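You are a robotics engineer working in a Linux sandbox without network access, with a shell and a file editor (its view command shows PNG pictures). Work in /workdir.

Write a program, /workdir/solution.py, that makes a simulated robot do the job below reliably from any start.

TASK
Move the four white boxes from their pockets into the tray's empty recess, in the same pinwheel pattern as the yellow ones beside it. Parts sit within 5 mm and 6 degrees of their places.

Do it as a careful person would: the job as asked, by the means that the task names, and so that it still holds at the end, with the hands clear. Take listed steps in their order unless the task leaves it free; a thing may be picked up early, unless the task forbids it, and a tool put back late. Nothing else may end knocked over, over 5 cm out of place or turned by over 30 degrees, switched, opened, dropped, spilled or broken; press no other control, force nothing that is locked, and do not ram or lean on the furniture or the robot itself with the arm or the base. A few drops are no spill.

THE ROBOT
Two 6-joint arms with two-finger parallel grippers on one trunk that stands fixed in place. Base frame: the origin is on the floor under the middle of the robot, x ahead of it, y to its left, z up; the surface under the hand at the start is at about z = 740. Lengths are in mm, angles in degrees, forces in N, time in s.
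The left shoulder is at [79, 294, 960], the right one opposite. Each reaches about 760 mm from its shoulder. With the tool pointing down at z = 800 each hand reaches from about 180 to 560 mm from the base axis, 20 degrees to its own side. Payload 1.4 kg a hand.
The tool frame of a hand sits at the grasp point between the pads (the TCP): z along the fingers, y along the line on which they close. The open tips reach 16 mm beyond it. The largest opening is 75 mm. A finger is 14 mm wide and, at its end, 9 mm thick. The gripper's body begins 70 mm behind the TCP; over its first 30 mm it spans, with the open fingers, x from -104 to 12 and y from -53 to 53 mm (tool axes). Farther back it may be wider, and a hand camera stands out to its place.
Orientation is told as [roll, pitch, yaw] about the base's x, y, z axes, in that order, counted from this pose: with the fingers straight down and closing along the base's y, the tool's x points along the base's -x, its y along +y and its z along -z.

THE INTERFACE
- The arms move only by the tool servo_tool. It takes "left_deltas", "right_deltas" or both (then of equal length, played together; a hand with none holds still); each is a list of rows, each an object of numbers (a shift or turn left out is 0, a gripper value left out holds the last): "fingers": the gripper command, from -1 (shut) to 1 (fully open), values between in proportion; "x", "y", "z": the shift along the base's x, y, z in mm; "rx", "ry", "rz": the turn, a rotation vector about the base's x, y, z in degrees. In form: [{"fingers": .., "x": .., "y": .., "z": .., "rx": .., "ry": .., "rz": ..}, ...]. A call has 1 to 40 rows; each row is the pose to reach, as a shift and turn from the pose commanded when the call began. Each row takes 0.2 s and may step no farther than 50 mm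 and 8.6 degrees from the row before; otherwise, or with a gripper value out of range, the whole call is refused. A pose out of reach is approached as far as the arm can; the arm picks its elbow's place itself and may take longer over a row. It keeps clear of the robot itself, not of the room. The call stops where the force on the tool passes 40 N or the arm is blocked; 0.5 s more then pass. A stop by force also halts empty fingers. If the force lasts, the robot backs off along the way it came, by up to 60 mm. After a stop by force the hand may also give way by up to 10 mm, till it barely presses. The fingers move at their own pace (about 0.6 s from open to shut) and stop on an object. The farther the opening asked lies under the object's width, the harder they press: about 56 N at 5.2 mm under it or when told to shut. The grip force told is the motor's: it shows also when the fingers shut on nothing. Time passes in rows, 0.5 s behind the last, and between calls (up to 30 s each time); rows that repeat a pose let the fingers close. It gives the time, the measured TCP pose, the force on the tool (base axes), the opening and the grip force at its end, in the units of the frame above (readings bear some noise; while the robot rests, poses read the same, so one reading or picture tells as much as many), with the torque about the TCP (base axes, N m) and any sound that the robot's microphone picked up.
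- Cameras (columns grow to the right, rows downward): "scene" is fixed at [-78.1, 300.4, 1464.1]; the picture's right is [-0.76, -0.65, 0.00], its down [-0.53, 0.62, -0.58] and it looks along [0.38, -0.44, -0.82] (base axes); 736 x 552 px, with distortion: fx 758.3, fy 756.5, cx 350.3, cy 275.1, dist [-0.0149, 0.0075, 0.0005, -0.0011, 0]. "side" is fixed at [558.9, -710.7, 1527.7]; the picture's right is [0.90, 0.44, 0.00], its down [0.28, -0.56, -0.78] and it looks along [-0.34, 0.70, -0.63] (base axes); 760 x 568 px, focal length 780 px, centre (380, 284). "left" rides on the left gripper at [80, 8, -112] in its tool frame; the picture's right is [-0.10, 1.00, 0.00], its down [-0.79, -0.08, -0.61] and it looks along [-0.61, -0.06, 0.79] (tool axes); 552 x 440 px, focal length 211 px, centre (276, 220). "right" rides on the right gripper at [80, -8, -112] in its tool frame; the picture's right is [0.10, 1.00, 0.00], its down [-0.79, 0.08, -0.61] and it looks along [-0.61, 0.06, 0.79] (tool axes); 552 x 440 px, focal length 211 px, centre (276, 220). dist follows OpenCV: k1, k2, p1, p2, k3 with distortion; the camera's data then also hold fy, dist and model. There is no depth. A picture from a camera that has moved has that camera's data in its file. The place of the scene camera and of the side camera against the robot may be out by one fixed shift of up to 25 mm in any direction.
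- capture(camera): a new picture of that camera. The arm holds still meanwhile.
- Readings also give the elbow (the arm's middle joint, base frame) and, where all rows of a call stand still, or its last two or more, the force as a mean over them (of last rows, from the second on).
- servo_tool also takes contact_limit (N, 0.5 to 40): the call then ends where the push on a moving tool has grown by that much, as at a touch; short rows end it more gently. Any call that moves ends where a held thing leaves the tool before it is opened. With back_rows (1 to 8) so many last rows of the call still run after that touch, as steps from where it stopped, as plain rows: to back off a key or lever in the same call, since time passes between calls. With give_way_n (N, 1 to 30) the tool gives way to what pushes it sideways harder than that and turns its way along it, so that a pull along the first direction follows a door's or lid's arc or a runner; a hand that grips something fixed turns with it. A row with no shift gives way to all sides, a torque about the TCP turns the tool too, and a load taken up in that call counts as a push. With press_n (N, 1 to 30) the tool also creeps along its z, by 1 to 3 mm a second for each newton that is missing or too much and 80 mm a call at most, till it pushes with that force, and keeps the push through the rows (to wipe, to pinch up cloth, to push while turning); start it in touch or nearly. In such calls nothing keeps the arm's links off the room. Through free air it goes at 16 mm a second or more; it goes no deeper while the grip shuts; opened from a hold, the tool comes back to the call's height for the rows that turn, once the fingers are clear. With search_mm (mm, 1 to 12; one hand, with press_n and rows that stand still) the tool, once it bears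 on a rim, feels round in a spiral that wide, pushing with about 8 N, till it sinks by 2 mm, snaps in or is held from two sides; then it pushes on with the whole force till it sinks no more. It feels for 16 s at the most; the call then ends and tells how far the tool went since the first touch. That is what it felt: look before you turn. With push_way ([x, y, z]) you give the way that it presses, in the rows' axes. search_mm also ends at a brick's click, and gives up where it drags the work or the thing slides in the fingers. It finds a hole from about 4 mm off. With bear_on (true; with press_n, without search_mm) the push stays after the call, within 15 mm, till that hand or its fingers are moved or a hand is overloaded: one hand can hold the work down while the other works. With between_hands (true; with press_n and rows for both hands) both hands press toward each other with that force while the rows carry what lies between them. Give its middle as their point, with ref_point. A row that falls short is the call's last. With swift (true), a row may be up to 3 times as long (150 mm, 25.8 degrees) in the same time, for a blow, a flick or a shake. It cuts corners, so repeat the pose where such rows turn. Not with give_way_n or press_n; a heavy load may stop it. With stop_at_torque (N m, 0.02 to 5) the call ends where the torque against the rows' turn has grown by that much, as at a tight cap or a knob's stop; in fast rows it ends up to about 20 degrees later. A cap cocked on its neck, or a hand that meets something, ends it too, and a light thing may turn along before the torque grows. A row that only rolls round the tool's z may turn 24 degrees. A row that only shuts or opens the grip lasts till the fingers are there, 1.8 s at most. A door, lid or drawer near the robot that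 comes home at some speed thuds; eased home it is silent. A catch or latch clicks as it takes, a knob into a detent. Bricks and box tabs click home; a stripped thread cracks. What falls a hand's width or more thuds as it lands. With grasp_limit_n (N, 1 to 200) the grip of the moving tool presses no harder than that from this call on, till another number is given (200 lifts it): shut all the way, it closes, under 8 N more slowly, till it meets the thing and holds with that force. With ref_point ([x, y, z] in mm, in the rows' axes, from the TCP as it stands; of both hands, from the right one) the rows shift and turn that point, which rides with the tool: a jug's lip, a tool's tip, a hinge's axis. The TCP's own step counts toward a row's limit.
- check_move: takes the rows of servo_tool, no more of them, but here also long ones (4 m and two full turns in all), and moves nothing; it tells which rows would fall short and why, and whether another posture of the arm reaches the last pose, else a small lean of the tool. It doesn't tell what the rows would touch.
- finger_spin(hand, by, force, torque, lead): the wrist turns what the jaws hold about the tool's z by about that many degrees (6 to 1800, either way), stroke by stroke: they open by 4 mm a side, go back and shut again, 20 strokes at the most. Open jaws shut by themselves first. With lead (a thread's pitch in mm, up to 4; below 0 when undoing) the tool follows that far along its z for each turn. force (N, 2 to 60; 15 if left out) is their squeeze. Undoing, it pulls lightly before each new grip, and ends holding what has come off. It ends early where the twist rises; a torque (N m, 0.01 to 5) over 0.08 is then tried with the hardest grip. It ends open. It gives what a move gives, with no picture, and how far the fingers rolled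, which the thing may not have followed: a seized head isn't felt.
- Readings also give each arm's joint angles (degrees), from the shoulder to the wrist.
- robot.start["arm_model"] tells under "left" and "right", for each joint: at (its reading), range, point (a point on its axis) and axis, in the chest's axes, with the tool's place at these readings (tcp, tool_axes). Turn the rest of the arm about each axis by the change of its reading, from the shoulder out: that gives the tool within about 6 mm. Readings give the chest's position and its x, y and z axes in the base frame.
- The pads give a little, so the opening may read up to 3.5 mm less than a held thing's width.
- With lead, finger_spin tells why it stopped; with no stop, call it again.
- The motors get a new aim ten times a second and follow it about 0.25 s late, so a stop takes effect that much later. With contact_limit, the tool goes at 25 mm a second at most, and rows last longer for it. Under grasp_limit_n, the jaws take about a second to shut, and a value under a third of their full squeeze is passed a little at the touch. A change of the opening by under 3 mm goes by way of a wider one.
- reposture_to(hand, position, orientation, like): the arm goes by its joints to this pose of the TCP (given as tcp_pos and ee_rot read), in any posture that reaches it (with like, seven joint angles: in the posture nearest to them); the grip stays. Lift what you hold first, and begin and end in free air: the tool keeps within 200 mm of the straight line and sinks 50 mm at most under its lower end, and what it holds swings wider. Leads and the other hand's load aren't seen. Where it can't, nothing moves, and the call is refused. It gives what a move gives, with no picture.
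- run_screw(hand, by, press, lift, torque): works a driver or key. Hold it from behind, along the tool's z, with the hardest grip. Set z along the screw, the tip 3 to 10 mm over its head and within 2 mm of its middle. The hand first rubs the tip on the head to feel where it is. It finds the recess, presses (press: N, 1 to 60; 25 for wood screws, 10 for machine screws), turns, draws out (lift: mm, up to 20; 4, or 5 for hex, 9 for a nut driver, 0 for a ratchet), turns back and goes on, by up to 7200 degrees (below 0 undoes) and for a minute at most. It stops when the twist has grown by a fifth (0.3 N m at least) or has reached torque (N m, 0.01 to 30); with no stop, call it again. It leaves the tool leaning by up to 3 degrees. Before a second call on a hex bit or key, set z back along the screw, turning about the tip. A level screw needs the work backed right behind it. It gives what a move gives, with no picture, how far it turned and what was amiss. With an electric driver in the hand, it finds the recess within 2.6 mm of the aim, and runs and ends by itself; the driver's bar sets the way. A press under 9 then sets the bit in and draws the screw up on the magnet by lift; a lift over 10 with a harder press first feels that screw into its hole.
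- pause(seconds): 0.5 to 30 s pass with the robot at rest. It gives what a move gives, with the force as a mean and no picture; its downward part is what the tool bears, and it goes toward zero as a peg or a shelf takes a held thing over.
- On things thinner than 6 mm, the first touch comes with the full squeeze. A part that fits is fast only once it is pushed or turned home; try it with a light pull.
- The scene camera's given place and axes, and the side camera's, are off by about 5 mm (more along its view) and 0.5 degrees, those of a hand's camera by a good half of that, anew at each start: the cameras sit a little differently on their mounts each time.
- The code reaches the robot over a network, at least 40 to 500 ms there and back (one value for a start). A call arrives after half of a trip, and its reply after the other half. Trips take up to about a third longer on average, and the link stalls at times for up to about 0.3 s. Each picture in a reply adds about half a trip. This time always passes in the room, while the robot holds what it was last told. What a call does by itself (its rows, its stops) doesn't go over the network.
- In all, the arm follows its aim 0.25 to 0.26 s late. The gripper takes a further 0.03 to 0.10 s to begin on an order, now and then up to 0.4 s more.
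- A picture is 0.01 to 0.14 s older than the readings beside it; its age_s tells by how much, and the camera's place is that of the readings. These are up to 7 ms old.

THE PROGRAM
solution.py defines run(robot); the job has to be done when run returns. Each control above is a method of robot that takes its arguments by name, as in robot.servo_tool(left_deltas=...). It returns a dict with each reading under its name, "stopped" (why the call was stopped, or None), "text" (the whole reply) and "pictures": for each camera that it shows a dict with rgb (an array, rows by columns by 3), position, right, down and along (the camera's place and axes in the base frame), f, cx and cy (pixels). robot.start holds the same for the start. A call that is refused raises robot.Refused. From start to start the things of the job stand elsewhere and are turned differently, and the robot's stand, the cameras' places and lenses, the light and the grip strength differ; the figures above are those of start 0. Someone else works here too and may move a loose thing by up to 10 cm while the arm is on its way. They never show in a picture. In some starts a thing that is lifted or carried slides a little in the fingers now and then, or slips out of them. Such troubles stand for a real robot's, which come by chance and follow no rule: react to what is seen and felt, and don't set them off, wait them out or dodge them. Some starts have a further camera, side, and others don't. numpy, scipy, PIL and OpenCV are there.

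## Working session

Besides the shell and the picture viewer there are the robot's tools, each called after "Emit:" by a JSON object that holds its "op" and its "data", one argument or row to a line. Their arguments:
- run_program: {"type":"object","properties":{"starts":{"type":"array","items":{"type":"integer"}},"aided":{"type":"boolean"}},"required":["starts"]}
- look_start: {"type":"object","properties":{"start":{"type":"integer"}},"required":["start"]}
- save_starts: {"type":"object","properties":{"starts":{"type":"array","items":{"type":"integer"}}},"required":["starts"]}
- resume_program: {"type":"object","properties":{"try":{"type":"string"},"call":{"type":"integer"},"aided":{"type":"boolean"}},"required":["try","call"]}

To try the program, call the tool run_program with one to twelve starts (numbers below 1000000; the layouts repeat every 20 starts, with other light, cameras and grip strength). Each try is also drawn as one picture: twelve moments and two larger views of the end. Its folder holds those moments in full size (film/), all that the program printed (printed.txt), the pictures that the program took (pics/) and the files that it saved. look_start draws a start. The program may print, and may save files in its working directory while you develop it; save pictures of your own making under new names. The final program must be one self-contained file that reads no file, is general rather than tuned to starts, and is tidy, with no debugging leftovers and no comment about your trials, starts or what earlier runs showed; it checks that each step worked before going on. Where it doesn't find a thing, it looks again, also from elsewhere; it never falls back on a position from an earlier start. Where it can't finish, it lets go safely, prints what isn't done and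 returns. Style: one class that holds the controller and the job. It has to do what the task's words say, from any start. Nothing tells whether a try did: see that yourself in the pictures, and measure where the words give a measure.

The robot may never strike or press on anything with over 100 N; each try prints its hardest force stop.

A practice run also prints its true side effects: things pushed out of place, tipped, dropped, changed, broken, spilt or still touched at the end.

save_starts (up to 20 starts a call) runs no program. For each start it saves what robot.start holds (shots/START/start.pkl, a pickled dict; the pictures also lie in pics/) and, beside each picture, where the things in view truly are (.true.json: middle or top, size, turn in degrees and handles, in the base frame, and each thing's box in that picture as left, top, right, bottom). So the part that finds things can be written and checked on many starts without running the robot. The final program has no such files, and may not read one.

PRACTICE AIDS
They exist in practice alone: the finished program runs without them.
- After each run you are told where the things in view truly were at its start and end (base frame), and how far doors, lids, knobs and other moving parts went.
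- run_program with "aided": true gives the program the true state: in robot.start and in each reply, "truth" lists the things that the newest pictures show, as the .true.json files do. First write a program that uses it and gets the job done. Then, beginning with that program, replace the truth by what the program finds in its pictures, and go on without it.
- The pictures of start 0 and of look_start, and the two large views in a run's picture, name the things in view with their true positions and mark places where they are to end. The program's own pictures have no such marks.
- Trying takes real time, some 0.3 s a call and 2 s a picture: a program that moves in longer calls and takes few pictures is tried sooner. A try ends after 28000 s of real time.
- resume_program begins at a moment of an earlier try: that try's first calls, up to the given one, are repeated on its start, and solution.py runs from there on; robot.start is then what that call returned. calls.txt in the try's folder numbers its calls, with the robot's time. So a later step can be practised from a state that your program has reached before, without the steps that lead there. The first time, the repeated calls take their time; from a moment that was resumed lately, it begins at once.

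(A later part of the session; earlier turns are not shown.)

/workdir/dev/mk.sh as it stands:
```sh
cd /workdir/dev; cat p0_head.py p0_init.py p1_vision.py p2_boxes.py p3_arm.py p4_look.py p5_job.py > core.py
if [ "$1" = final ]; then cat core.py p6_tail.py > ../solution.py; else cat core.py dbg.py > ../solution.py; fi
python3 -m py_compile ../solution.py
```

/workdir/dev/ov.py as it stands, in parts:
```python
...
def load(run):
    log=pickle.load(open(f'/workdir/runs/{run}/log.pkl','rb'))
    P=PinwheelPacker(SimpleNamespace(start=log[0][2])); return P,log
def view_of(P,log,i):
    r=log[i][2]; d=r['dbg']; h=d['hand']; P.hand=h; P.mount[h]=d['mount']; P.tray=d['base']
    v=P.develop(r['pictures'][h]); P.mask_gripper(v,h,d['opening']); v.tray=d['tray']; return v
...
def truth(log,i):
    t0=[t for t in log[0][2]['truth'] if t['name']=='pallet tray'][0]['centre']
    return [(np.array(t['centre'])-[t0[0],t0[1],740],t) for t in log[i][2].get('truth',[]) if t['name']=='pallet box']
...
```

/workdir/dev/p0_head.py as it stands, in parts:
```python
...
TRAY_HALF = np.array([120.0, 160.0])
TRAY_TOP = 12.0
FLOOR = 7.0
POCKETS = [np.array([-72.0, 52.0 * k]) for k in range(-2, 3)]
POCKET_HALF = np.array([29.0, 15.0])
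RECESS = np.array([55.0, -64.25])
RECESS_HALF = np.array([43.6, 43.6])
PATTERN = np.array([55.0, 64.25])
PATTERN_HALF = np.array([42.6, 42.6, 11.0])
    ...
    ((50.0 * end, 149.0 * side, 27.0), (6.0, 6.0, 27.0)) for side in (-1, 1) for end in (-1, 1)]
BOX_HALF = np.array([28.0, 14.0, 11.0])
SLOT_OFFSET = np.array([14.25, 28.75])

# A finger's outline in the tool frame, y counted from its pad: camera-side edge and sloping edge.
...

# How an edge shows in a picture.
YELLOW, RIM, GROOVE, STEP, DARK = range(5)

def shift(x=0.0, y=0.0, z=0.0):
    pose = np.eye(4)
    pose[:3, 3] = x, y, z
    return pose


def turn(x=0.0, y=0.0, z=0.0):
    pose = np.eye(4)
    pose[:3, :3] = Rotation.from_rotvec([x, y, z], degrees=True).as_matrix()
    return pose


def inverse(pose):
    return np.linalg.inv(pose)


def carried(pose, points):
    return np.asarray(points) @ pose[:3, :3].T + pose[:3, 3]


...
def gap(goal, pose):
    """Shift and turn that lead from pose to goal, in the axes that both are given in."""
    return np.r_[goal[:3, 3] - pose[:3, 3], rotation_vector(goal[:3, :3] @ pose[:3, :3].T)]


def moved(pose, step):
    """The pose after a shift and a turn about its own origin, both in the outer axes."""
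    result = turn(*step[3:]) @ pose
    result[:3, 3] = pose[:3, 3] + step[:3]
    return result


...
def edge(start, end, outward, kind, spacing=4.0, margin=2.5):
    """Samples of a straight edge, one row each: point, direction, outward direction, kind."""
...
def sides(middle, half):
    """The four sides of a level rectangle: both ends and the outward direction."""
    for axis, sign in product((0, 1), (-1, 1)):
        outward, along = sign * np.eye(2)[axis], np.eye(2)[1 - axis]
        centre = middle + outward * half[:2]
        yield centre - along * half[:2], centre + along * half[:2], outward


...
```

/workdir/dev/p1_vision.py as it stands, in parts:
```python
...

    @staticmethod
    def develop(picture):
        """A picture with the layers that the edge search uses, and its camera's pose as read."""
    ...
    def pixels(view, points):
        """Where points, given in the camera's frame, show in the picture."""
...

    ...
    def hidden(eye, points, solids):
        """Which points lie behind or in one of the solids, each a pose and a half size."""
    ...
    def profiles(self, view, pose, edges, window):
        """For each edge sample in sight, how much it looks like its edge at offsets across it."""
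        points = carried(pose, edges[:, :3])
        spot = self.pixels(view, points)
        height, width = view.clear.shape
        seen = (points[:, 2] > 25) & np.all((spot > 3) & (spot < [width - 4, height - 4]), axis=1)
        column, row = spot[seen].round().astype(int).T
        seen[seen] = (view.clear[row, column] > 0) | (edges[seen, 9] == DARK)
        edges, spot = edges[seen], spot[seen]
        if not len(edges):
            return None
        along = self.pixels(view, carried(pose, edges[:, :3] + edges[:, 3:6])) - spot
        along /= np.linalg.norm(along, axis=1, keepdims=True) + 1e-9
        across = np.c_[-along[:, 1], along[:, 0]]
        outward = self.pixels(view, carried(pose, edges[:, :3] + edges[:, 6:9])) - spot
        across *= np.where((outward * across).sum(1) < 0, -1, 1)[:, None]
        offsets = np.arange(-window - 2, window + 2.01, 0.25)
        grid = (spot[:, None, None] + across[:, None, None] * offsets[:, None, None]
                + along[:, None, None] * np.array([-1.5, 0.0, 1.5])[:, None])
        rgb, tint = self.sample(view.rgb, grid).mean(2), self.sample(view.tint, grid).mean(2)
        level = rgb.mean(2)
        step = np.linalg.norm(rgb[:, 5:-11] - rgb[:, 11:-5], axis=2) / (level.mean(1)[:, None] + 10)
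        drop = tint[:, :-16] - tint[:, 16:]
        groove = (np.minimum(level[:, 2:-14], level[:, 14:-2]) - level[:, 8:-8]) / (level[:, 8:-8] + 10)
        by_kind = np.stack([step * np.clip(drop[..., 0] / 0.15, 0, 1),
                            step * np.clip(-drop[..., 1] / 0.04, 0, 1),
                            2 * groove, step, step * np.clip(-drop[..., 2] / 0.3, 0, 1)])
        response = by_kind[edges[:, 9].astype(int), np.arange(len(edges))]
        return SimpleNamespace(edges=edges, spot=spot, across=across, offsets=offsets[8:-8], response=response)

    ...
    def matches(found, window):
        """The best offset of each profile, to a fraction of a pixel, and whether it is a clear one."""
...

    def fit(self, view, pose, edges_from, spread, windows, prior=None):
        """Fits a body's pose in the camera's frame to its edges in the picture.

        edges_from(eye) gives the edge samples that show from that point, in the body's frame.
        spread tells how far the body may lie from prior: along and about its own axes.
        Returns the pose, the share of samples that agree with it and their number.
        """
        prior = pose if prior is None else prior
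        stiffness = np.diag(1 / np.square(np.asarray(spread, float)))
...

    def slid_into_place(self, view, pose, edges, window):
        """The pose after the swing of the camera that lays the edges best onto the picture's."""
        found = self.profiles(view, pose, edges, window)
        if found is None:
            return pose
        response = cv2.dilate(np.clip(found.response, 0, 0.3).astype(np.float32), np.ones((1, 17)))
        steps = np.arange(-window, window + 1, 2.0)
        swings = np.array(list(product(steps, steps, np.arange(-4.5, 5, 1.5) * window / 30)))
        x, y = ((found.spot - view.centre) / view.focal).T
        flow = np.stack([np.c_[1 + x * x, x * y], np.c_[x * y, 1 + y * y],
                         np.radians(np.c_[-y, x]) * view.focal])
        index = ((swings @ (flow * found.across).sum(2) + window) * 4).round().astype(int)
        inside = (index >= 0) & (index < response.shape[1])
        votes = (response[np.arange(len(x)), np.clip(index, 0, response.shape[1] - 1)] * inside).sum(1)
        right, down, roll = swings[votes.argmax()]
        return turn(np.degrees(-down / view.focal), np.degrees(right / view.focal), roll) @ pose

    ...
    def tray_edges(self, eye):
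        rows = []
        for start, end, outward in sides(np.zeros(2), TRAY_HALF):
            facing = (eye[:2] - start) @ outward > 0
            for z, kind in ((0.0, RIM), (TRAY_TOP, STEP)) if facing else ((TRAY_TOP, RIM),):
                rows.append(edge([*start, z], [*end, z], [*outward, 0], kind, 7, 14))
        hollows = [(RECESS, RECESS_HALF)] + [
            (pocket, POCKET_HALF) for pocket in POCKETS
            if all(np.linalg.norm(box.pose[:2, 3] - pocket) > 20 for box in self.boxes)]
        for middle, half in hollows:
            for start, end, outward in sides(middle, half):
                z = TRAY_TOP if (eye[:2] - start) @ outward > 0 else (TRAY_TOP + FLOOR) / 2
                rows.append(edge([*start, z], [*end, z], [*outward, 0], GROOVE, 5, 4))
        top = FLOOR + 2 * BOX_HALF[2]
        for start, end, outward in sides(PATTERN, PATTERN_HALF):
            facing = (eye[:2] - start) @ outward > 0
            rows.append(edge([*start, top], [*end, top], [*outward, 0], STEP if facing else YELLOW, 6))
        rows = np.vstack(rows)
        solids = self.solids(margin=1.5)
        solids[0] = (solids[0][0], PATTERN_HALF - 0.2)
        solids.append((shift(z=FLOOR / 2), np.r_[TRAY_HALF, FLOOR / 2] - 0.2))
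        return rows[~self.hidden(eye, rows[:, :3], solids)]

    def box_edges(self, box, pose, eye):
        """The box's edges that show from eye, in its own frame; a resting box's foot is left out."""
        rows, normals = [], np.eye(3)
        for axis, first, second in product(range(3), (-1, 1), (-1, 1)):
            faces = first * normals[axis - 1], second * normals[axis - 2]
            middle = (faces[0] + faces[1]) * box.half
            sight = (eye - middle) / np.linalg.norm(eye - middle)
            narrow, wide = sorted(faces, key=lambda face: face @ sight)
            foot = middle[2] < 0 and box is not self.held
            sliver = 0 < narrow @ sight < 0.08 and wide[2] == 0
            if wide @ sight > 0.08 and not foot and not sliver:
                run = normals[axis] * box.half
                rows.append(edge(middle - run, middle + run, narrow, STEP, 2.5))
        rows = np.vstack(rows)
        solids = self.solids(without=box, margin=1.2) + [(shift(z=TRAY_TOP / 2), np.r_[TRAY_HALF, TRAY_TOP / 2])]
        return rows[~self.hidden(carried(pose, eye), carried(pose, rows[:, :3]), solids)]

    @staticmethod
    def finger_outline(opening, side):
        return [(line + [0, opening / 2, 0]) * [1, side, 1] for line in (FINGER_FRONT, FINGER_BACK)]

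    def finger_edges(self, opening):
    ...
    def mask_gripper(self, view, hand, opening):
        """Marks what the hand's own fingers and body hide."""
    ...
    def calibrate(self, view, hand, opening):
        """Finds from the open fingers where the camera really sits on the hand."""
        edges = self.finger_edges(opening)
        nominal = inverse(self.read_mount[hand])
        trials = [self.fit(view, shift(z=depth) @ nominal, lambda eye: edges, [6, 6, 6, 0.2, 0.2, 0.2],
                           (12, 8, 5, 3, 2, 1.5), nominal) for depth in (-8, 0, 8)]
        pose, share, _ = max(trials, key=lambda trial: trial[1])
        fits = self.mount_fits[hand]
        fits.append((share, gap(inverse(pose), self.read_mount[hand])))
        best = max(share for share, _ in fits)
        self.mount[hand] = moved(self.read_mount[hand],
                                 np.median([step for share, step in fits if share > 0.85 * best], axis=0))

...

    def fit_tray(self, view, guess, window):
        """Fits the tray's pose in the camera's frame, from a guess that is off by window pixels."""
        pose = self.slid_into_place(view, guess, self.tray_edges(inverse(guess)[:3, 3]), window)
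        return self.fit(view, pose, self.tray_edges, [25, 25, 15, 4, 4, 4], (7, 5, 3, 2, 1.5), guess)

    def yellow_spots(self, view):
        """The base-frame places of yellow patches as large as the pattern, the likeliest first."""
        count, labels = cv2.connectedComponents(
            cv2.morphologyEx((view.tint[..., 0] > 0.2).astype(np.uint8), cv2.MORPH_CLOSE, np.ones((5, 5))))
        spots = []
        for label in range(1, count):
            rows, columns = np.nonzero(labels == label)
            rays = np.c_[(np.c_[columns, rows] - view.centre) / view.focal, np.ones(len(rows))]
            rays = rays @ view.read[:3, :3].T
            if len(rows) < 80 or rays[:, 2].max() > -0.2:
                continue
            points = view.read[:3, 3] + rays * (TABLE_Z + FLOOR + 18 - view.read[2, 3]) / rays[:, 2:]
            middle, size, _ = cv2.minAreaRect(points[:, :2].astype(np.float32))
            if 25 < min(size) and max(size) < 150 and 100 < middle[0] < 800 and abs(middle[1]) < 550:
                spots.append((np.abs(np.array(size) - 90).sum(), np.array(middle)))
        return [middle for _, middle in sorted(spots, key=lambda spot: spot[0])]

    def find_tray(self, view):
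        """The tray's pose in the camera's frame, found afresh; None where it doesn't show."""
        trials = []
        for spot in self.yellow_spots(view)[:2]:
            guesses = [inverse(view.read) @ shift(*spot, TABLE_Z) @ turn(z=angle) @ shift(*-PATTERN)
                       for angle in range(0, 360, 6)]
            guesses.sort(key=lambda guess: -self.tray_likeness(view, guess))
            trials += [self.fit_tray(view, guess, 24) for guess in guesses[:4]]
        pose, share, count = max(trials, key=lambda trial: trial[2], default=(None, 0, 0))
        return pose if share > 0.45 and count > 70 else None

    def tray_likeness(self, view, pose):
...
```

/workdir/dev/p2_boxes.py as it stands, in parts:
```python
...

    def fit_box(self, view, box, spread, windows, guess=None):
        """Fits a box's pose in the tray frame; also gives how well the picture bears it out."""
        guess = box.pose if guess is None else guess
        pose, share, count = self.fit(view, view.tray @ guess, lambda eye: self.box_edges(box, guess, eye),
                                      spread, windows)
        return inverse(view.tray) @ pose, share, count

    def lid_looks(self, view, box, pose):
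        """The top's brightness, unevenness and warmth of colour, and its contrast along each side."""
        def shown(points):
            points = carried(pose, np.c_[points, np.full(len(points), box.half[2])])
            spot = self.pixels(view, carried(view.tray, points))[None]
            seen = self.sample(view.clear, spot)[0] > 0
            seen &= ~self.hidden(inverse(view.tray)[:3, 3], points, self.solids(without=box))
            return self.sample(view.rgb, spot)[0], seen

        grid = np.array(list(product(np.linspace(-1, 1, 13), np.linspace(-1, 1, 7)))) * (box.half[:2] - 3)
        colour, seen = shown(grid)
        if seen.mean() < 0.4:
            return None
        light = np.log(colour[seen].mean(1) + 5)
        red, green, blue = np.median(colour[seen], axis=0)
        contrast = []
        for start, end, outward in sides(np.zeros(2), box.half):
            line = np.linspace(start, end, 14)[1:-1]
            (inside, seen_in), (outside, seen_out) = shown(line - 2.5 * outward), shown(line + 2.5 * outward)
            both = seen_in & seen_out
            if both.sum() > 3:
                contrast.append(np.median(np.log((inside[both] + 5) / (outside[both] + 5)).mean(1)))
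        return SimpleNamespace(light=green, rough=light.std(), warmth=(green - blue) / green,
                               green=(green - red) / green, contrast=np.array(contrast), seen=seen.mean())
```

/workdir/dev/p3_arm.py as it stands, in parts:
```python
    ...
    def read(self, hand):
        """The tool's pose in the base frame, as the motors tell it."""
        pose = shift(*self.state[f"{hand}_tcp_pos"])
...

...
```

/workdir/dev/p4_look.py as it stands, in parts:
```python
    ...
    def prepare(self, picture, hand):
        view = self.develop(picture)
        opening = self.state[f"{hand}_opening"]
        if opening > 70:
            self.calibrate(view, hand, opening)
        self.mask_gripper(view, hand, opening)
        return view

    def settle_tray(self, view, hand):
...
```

View /tmp/ov.png

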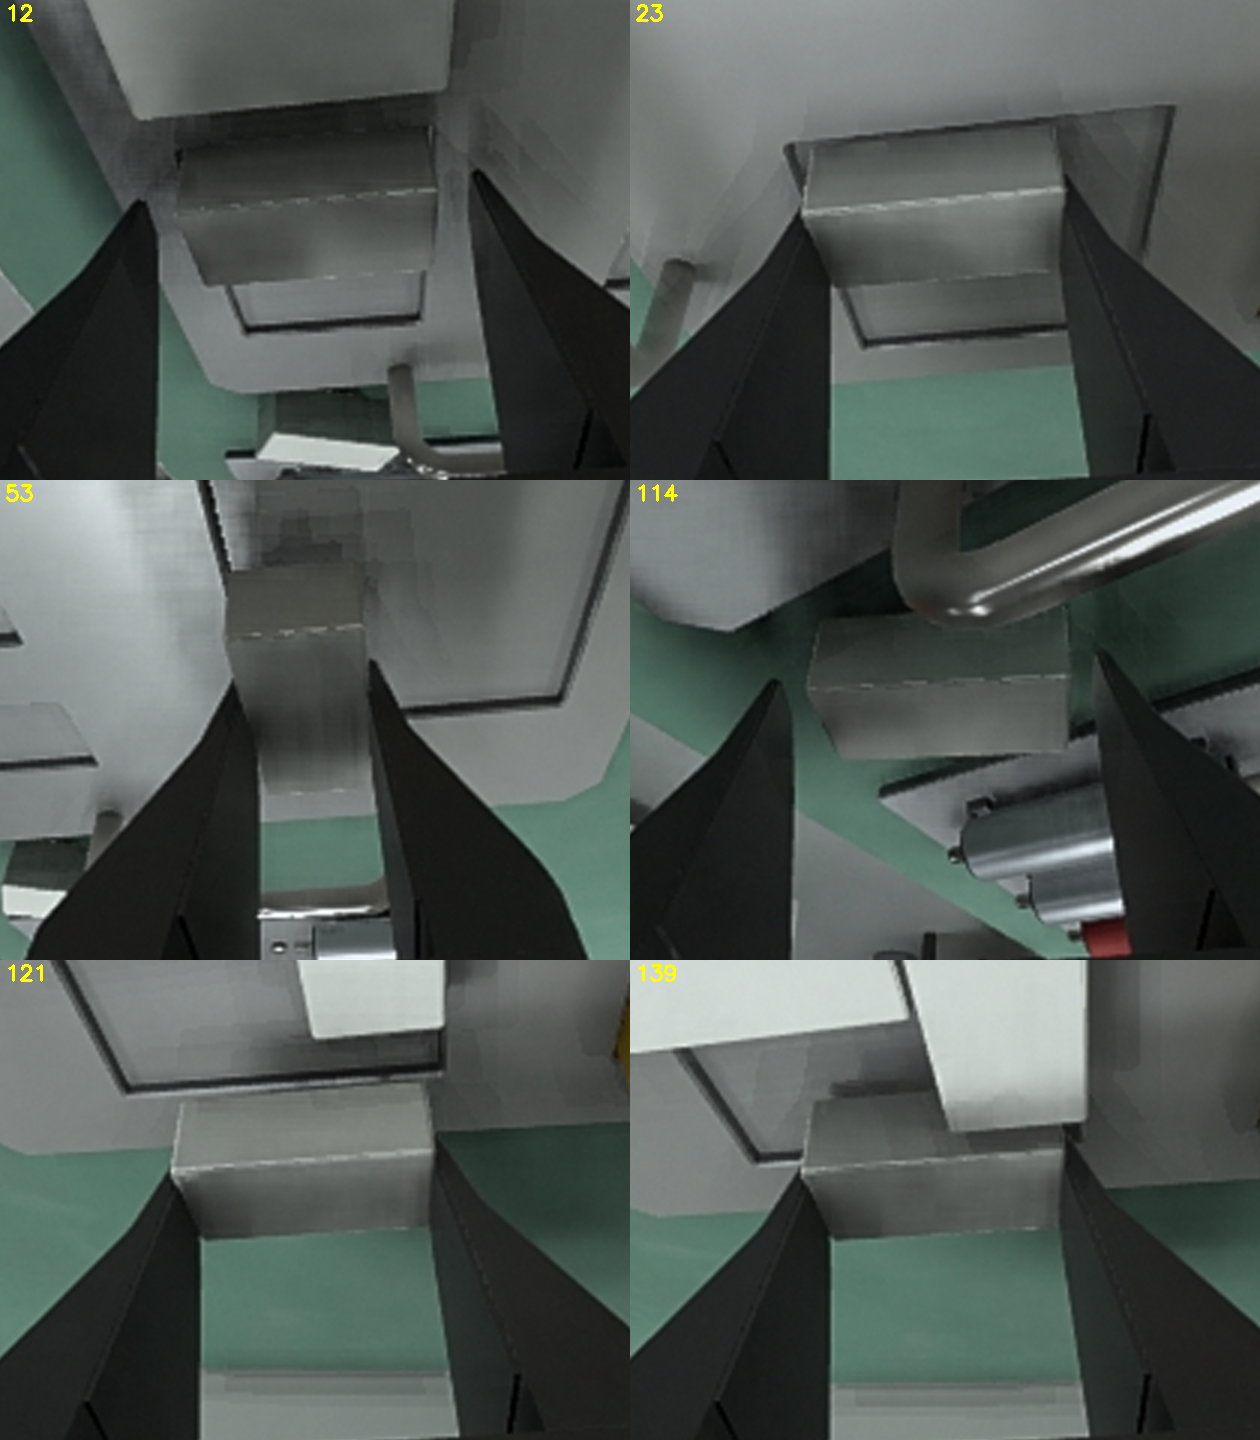

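```bash
cd /workdir/dev; python3 - <<'E'
from ov import *
P,log=load('004_start0')
for w,t in truth(log,121): print(t)
print([k for k in log[121][2]], log[121][2]['pictures']['left'].keys())
print(log[120][2]['text'])
E
python3 ov.py 004_start0 101 114 119 121 full
```

```text
{'name': 'pallet box', 'centre': [420.0, 75.0, 758.0], 'size': [28.0, 56.0, 22.0], 'yaw': -89.0, 'tilt': 0, 'foot_top_z': [747.0, 769.0]}
{'name': 'pallet box', 'centre': [305.0, 110.0, 758.0], 'size': [28.0, 56.0, 22.0], 'yaw': -90.0, 'tilt': 0, 'foot_top_z': [747.0, 769.0]}
{'name': 'pallet box', 'centre': [406.0, 32.0, 758.0], 'size': [28.0, 56.0, 22.0], 'yaw': 1.0, 'tilt': 0, 'foot_top_z': [747.0, 769.0]}
{'name': 'pallet box', 'centre': [474.0, 57.0, 782.0], 'size': [28.0, 56.0, 22.0], 'yaw': -3.0, 'tilt': 5, 'foot_top_z': [768.0, 795.0]}
{'name': 'pallet box', 'centre': [446.0, 146.0, 758.0], 'size': [28.0, 56.0, 22.0], 'yaw': -90.0, 'tilt': 0, 'foot_top_z': [747.0, 769.0]}
{'name': 'pallet box', 'centre': [403.0, 160.0, 758.0], 'size': [28.0, 56.0, 22.0], 'yaw': -180.0, 'tilt': 0, 'foot_top_z': [747.0, 769.0]}
{'name': 'pallet box', 'centre': [460.0, 188.0, 758.0], 'size': [28.0, 56.0, 22.0], 'yaw': 0.0, 'tilt': 0, 'foot_top_z': [747.0, 769.0]}
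{'name': 'pallet box', 'centre': [418.0, 203.0, 758.0], 'size': [28.0, 56.0, 22.0], 'yaw': 90.0, 'tilt': 0, 'foot_top_z': [747.0, 769.0]}
['stopped', 'text', 'taken', 'truth', 'pictures', 'dbg', 'fits'] dict_keys(['position', 'right', 'down', 'along', 'f', 'cx', 'cy', 'age_s', 'rgb'])
clock: 201.6
left_tcp_pos: [471.1, 56.2, 797.5]
left_ee_rot: [-5.4, -17.7, -3.7]
left_contact_force: [0.1, -0.6, -0.3]
left_ft_torque: [0.0, -0.01, 0.02]
left_opening: 54.7
left_grip_force: 52.5
left_joint angles: [29.4, 46.2, 0.0, 81.9, 33.6, 92.6, 24.5]
left_elbow: [243.5, 196.8, 1145.3]
right_tcp_pos: [268.5, -350.3, 980.9]
right_ee_rot: [-0.2, -0.2, -0.4]
right_contact_force: [0.9, 0.3, -0.5]
right_ft_torque: [0.01, -0.02, -0.01]
right_opening: 75.1
right_grip_force: 0.1
right_joint angles: [-11.3, -3.4, 0.0, 107.6, 75.5, 90.1, -10.9]
right_elbow: [61.4, -302.9, 1222.4]
left joints allow a turn about the tool's z of: [150.0, -90.0]
chest position: [0.1, 0.1, 959.8]
chest axes: [[1.0, 0.0, 0.0], [0.0, 1.0, 0.0], [0.0, 0.0, 1.0]]
```

View /tmp/ov.png

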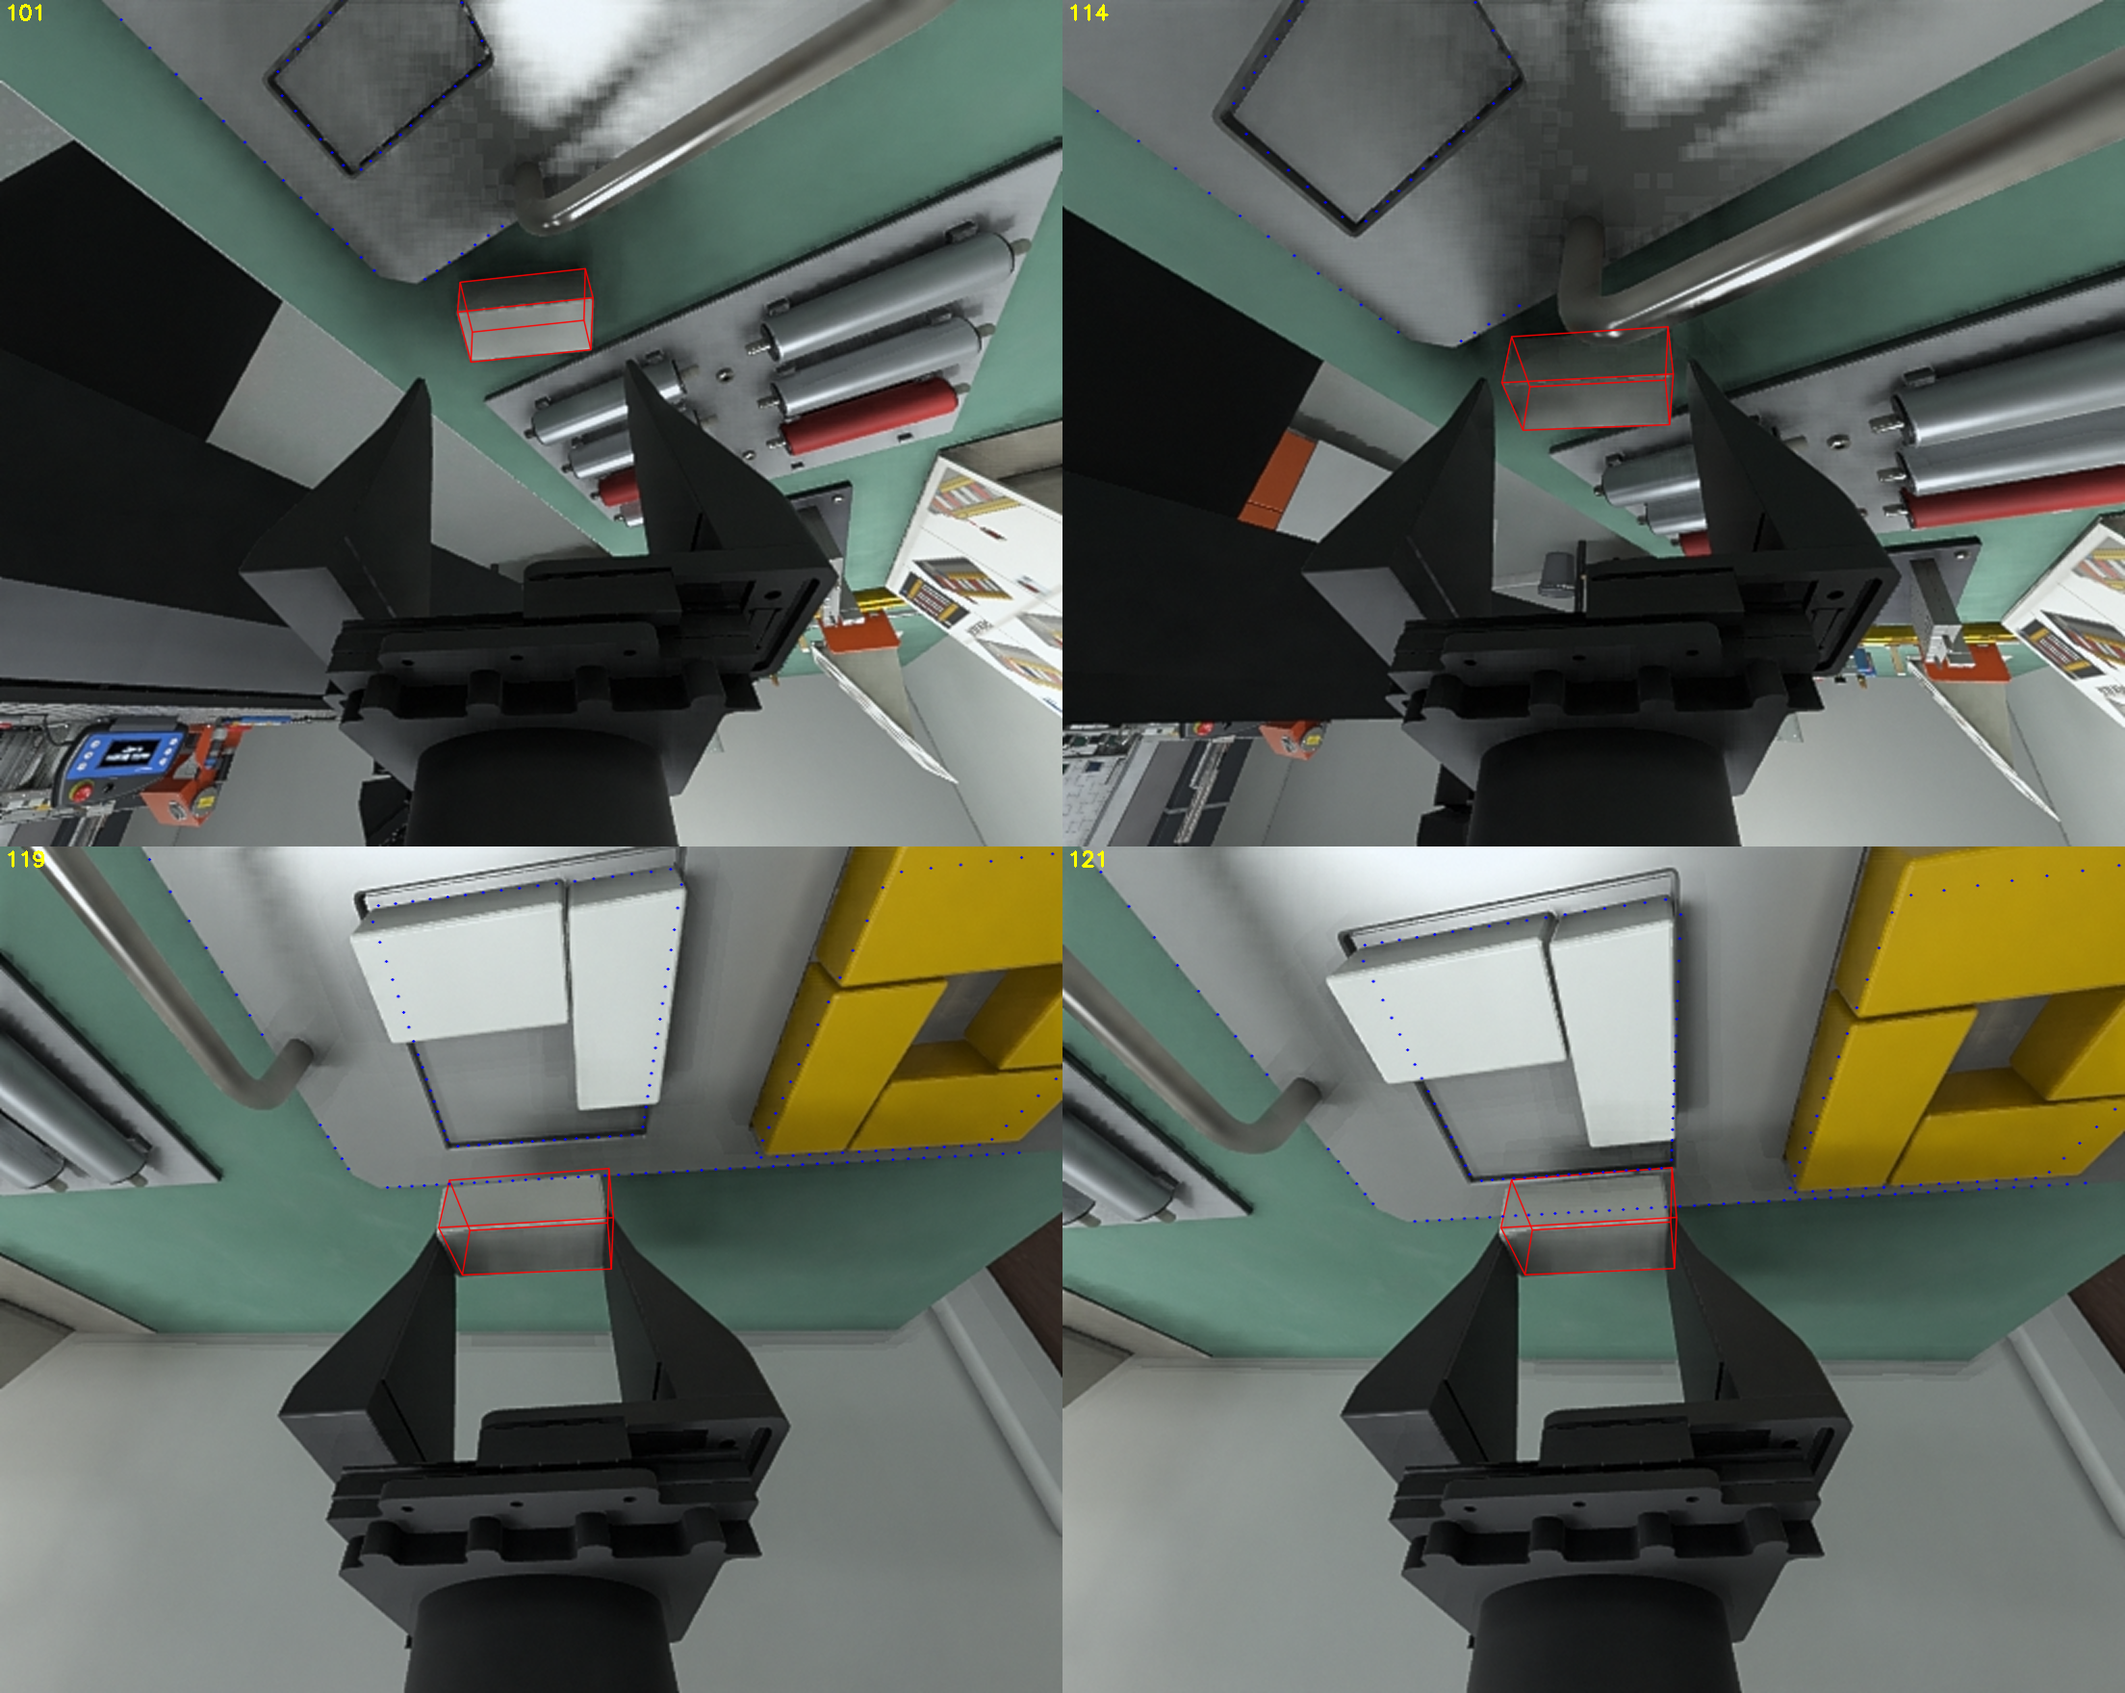

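```bash
cd /workdir/dev; python3 - <<'E'
from ov import *
P,log=load('004_start0')
def crop(i,y0,y1,x0,x1,k=5):
    v=view_of(P,log,i); r=log[i][2]
    im=cv2.resize(r['pictures'][P.hand]['rgb'][...,::-1],None,fx=k,fy=k,interpolation=cv2.INTER_CUBIC)
    for z,col in ((12,(0,0,255)),(7,(255,0,0))):
      for m,h in [(RECESS,RECESS_HALF),(PATTERN,RECESS_HALF)]+[(p,POCKET_HALF) for p in POCKETS]:
        for a,b,o in sides(m,h):
            pts=np.c_[np.linspace(a,b,12),np.full(12,z)]
            for u in P.pixels(v,carried(v.tray,pts)):
                if abs(u).max()<2000: cv2.circle(im,tuple((((u+.5)*k-.5)*16).astype(int).tolist()),20,col,-1,cv2.LINE_AA,4)
    return im[y0*k:y1*k,x0*k:x1*k]
cv2.imwrite('/tmp/ov.png',np.vstack([crop(17,50,170,180,420),crop(33,10,130,180,420)]))
E
```

```text
(no output)
```

View /tmp/ov.png

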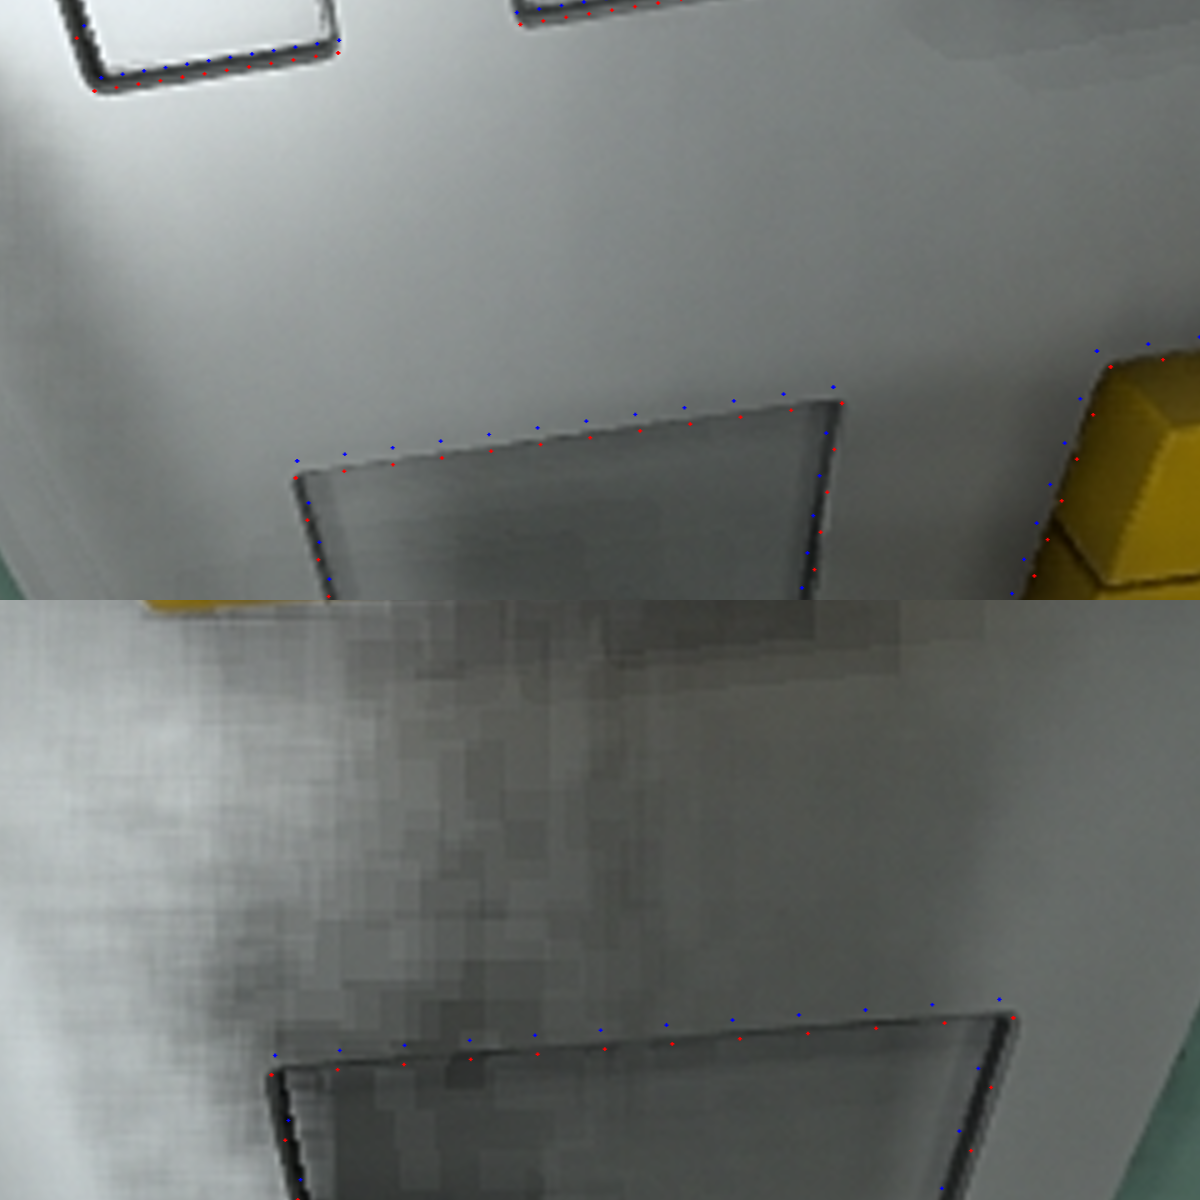

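```bash
cd /workdir/dev; python3 - <<'E'
import re
s=open('p0_head.py').read()
s=s.replace('''RECESS_HALF = np.array([43.6, 43.6])''','''RECESS_HALF = np.array([43.75, 43.75])''')
s=s.replace('''BOX_HALF = np.array([28.0, 14.0, 11.0])
''','''BOX_HALF = np.array([28.0, 14.0, 11.0])
BEVEL = 1.0
''')
s=s.replace("YELLOW, RIM, GROOVE, STEP, DARK = range(5)","YELLOW, RIM, GROOVE, STEP, CREASE, DARK = range(6)")
open('p0_head.py','w').write(s)

s=open('p1_vision.py').read()
s=s.replace('''        by_kind = np.stack([step * np.clip(drop[..., 0] / 0.15, 0, 1),
                            step * np.clip(-drop[..., 1] / 0.04, 0, 1),
                            2 * groove, step, step * np.clip(-drop[..., 2] / 0.3, 0, 1)])
''','''        ridge = (level[:, 8:-8] - np.maximum(level[:, 2:-14], level[:, 14:-2])) / (level[:, 8:-8] + 10)
        by_kind = np.stack([step * np.clip(drop[..., 0] / 0.15, 0, 1),
                            step * np.clip(-drop[..., 1] / 0.04, 0, 1),
                            2 * groove, step, step + 4 * ridge.clip(0),
                            step * np.clip(-drop[..., 2] / 0.3, 0, 1)])
''')
a=s.index('    def fit(self'); b=s.index('    def slid_into_place')
s=s[:a]+'''    def fit(self, view, pose, edges_from, prior, spread, windows, pivot=np.eye(4)):
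        """Fits a body's pose in the camera's frame to its edges in the picture, starting from pose.

        edges_from(eye) gives the edge samples that show from that point, in the body's frame.
        spread tells how far the body may lie from prior, along and about the axes of pivot.
        Returns the pose, the share of samples that agree with it and their number.
        """
        stiffness = np.diag(1 / np.square(np.asarray(spread, float)))
        result = SimpleNamespace(pose=pose, share=0.0, count=0)
        for window in windows:
            found = self.profiles(view, result.pose, edges_from(inverse(result.pose)[:3, 3]), window)
            if found is None:
                break
            offset, clear = self.matches(found, window)
            goal = found.spot + found.across * offset[:, None]
            local, across, scale = carried(inverse(pivot), found.edges[:, :3]), found.across, max(0.35, window / 4)
            frame = result.pose @ pivot
            for _ in range(4):
                points = carried(frame, local)
                miss = ((goal - self.pixels(view, points)) * across).sum(1)
                pull = np.c_[across, -(across * points[:, :2]).sum(1) / points[:, 2]]
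                pull = (pull * view.focal / points[:, 2:]) @ frame[:3, :3]
                slope = np.c_[pull, np.radians(np.cross(local, pull))]
                weight = clear / (1 + (miss / scale) ** 2) / (3 * scale) ** 2
                home = gap(inverse(frame) @ prior @ pivot, np.eye(4))
                step = np.linalg.solve(slope.T @ (slope * weight[:, None]) + stiffness,
                                       slope.T @ (miss * weight) + stiffness @ home)
                frame = frame @ moved(np.eye(4), step)
            agree = clear & (np.abs(miss) < 0.8)
            result = SimpleNamespace(pose=frame @ inverse(pivot), share=agree.mean(), count=int(agree.sum()))
        return result

'''+s[b:]
a=s.index('        for middle, half in hollows:'); b=s.index('        rows = np.vstack(rows)\n        solids = self.solids(margin=1.5)')
s=s[:a]+'''        for middle, half in hollows:
            for start, end, outward in sides(middle, half):
                out, z = (0.6, TRAY_TOP - 0.6) if (eye[:2] - start) @ outward > 0 else (0.0, FLOOR + 2.0)
                rows.append(edge([*start + out * outward, z], [*end + out * outward, z], [*outward, 0], GROOVE, 5, 4))
        top = FLOOR + 2 * BOX_HALF[2] - 0.2
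        for start, end, outward in sides(PATTERN, PATTERN_HALF):
            facing = (eye[:2] - start) @ outward > 0
            rows.append(edge([*start, top], [*end, top], [*outward, 0], STEP if facing else YELLOW, 6))
            if facing and (eye[:2] - start) @ outward > 0.25 * eye[2]:
                rows.append(edge([*start + outward, TRAY_TOP - 1], [*end + outward, TRAY_TOP - 1],
                                 [*outward, 0], YELLOW, 6))
'''+s[b:]
s=s.replace("solids[0] = (solids[0][0], PATTERN_HALF - 0.2)","solids[0] = (solids[0][0], PATTERN_HALF - 0.4)")
a=s.index('    def box_edges'); b=s.index('    @staticmethod\n    def finger_outline')
s=s[:a]+'''    def box_edges(self, box, pose, eye):
        """The box's rounded edges that show from eye, in its own frame; a resting box's foot is left out."""
        rows, normals = [], np.eye(3)
        for axis, first, second in product(range(3), (-1, 1), (-1, 1)):
            faces = first * normals[axis - 1], second * normals[axis - 2]
            middle = (faces[0] + faces[1]) * (box.half - BEVEL)
            sight = (eye - middle) / np.linalg.norm(eye - middle)
            narrow, wide = sorted(faces, key=lambda face: face @ sight)
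            foot = middle[2] < 0 and box is not self.held
            sliver = 0 < narrow @ sight < 0.08 and wide[2] == 0
            if wide @ sight > 0.08 and not foot and not sliver:
                crease = narrow @ sight > 0.08
                bulge = narrow + wide if crease else narrow * (wide @ sight) - wide * min(0, narrow @ sight)
                middle = middle + BEVEL * bulge / np.linalg.norm(bulge)
                run = normals[axis] * box.half
                rows.append(edge(middle - run, middle + run, narrow, CREASE if crease else STEP, 2.5))
        rows = np.vstack(rows)
        solids = self.solids(without=box, margin=1.2) + [(shift(z=TRAY_TOP / 2), np.r_[TRAY_HALF, TRAY_TOP / 2])]
        return rows[~self.hidden(carried(pose, eye), carried(pose, rows[:, :3]), solids)]

'''+s[b:]
a=s.index('        trials = [self.fit(view, shift(z=depth)'); b=s.index('        best = max(share for')
s=s[:a]+'''        trials = [self.fit(view, shift(z=depth) @ nominal, lambda eye: edges, nominal, [6, 6, 6, 0.2, 0.2, 0.2],
                           (12, 8, 5, 3, 2, 1.5)) for depth in (-8, 0, 8)]
        fit = max(trials, key=lambda trial: trial.share)
        fits = self.mount_fits[hand]
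        fits.append((fit.share, gap(inverse(fit.pose), self.read_mount[hand])))
'''+s[b:]
a=s.index('    def fit_tray'); b=s.index('    def yellow_spots')
s=s[:a]+'''    def fit_tray(self, view, guess, doubt, offsets=((0,) * 6,)):
        """Fits the tray's pose in the camera's frame, from a guess and from offsets to it.

        doubt tells by how many millimetres and degrees the guess may have the hand wrong.
        """
        pivot = inverse(view.mount @ guess)
        trials = []
        for offset in offsets:
            start = guess @ pivot @ moved(np.eye(4), np.array(offset)) @ inverse(pivot)
            if doubt[0] > 3:
                start = self.slid_into_place(view, start, self.tray_edges(inverse(start)[:3, 3]), 24)
            trials.append(self.fit(view, start, self.tray_edges, guess, np.repeat(doubt, 3), (6, 4, 2.5, 1.5), pivot))
        return max(trials, key=lambda trial: trial.count)

'''+s[b:]
s=s.replace('''            trials += [self.fit_tray(view, guess, 24) for guess in guesses[:4]]
        pose, share, count = max(trials, key=lambda trial: trial[2], default=(None, 0, 0))
        return pose if share > 0.45 and count > 70 else None
''','''            trials += [self.fit_tray(view, guess, (25, 5)) for guess in guesses[:4]]
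        trials = [trial for trial in trials if trial.share > 0.4 and trial.count > 70]
        if trials:
            return self.fit_tray(view, max(trials, key=lambda trial: trial.count).pose, (25, 5), SCATTER).pose
        return None
''')
open('p1_vision.py','w').write(s)

s=open('p0_head.py').read()
s=s.replace('''# How an edge shows''','''# Offsets of the hand, in millimetres and degrees, from which a doubtful fit of the tray is begun.
SCATTER = np.vstack([np.zeros(6), *(np.diag([8, 8, 8, 3.5, 3.5, 3.5]) * sign for sign in (-1, 1))])

# How an edge shows''')
open('p0_head.py','w').write(s)

s=open('p2_boxes.py').read()
a=s.index('    def fit_box'); b=s.index('    def lid_looks')
s=s[:a]+'''    def fit_box(self, view, box, prior, spread, windows, pivot=np.eye(4), start=None):
        """Fits a box's pose in the tray frame; also gives how well the picture bears it out."""
        start = prior if start is None else start
        fit = self.fit(view, view.tray @ start, lambda eye: self.box_edges(box, start, eye),
                       view.tray @ prior, spread, windows, pivot)
        fit.pose = inverse(view.tray) @ fit.pose
        return fit

'''+s[b:]
open('p2_boxes.py','w').write(s)
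s=open('p4_look.py').read()
s=s.replace('''        self.mask_gripper(view, hand, opening)
        return view''','''        self.mask_gripper(view, hand, opening)
        view.mount = self.mount[hand]
        return view''')
open('p4_look.py','w').write(s)
E
sh mk.sh
sed -i 's/v.tray=d\[.tray.\]; return v/v.tray=d["tray"]; v.mount=d["mount"]; return v/' ov.py
cat > t6.py <<'E'
"""replay tray fits: multi-start; residual per class"""
from ov import *
import time
def boxes_from_truth(P,log,i):
    P.boxes=[SimpleNamespace(pose=shift(*w)@turn(z=t['yaw']+90),half=BOX_HALF,t=t) for w,t in truth(log,i) if not(w[0]>0 and w[1]>15 and w[2]<19)]
res={}
for run in sys.argv[1:]:
    P,log=load(run); out={}
    for i,(n,kw,r) in enumerate(log):
        if 'dbg' not in r: continue
        v=view_of(P,log,i); boxes_from_truth(P,log,i); t=time.time()
        f=P.fit_tray(v,v.tray,(25,5),SCATTER); t=time.time()-t
        f0=P.fit_tray(v,v.tray,(2.9,5))
        out[i]=f.pose
        d=gap(inverse(v.mount@f.pose),inverse(v.mount@v.tray))
        if i%3==0: print(i,f'{f.share:.2f} {f.count} | {f0.share:.2f} {f0.count}',d,f'{t:.1f}s')
    pickle.dump(out,open(f'/tmp/{run}.tray','wb'))
E
python3 t6.py 004_start0
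```

```text
3 0.82 230 | 0.85 247 [ 0.74  2.8   0.53 -0.64  0.28 -0.22] 2.2s
9 0.82 137 | 0.81 136 [-0.66 -0.1  -0.82 -0.11 -0.27  0.11] 1.3s
12 0.84 114 | 0.84 114 [-0.83 -0.17 -1.04 -0.06 -0.37  0.04] 1.4s
21 0.76 148 | 0.76 148 [-0.17  0.42  0.27 -0.17  0.14 -0.16] 1.8s
27 0.81 166 | 0.81 166 [-0.11  0.33  0.22 -0.13  0.13 -0.11] 1.9s
33 0.82 157 | 0.82 156 [ 0.12  0.64 -0.12 -0.13  0.04 -0.  ] 1.7s
36 0.79 145 | 0.77 142 [-0.08  0.77  0.04 -0.12 -0.04  0.04] 1.8s
42 0.75 136 | 0.74 134 [-0.08  0.76  0.05 -0.04 -0.02  0.06] 1.2s
51 0.83 155 | 0.83 155 [ 0.03  0.64 -0.08 -0.13 -0.01  0.01] 1.5s
63 0.71 208 | 0.71 207 [-0.18  0.52 -0.18  0.02 -0.09 -0.08] 2.3s
72 0.65 104 | 0.64 101 [ 0.5   1.02  0.76  0.35  0.16 -0.23] 1.9s
81 0.74 156 | 0.74 156 [-0.04 -0.17 -0.15  0.   -0.05  0.01] 2.2s
87 0.75 153 | 0.75 153 [ 0.19  0.42 -0.25  0.02  0.08  0.11] 1.9s
93 0.71 117 | 0.71 117 [ 0.09  0.1  -0.15  0.11  0.02  0.02] 1.4s
99 0.83 38 | 0.80 37 [-0.12 -0.26  1.25  0.23 -0.79  0.04] 0.7s
108 0.82 37 | 0.82 37 [ 0.96 -0.08 -0.29  0.18  0.76  0.11] 0.9s
114 0.86 36 | 0.81 35 [-0.19 -0.29 -2.52  0.66  2.21 -0.54] 1.1s
123 0.87 108 | 0.62 82 [ 4.74  0.43 -3.39 -1.65  0.93 -1.67] 1.3s
129 0.84 96 | 0.54 69 [ 4.21  0.83 -2.78 -1.63  0.97 -1.59] 1.1s
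135 0.91 105 | 0.62 78 [ 3.79  0.4  -2.31 -1.28  0.85 -1.55] 1.3s
141 0.87 92 | 0.54 59 [ 3.74  0.52 -1.96 -1.15  0.94 -1.48] 1.3s
147 0.81 97 | 0.60 79 [ 4.02  0.99 -2.56 -1.45  0.43 -1.73] 1.4s
153 0.82 106 | 0.43 63 [ 4.72  1.27 -2.88 -1.68  1.03 -1.64] 1.6s
159 0.83 86 | 0.57 62 [ 3.56  0.43 -1.96 -1.08  0.87 -1.33] 1.4s
165 0.86 92 | 0.60 66 [ 3.54  0.69 -1.78 -1.1   0.93 -1.41] 1.5s
```

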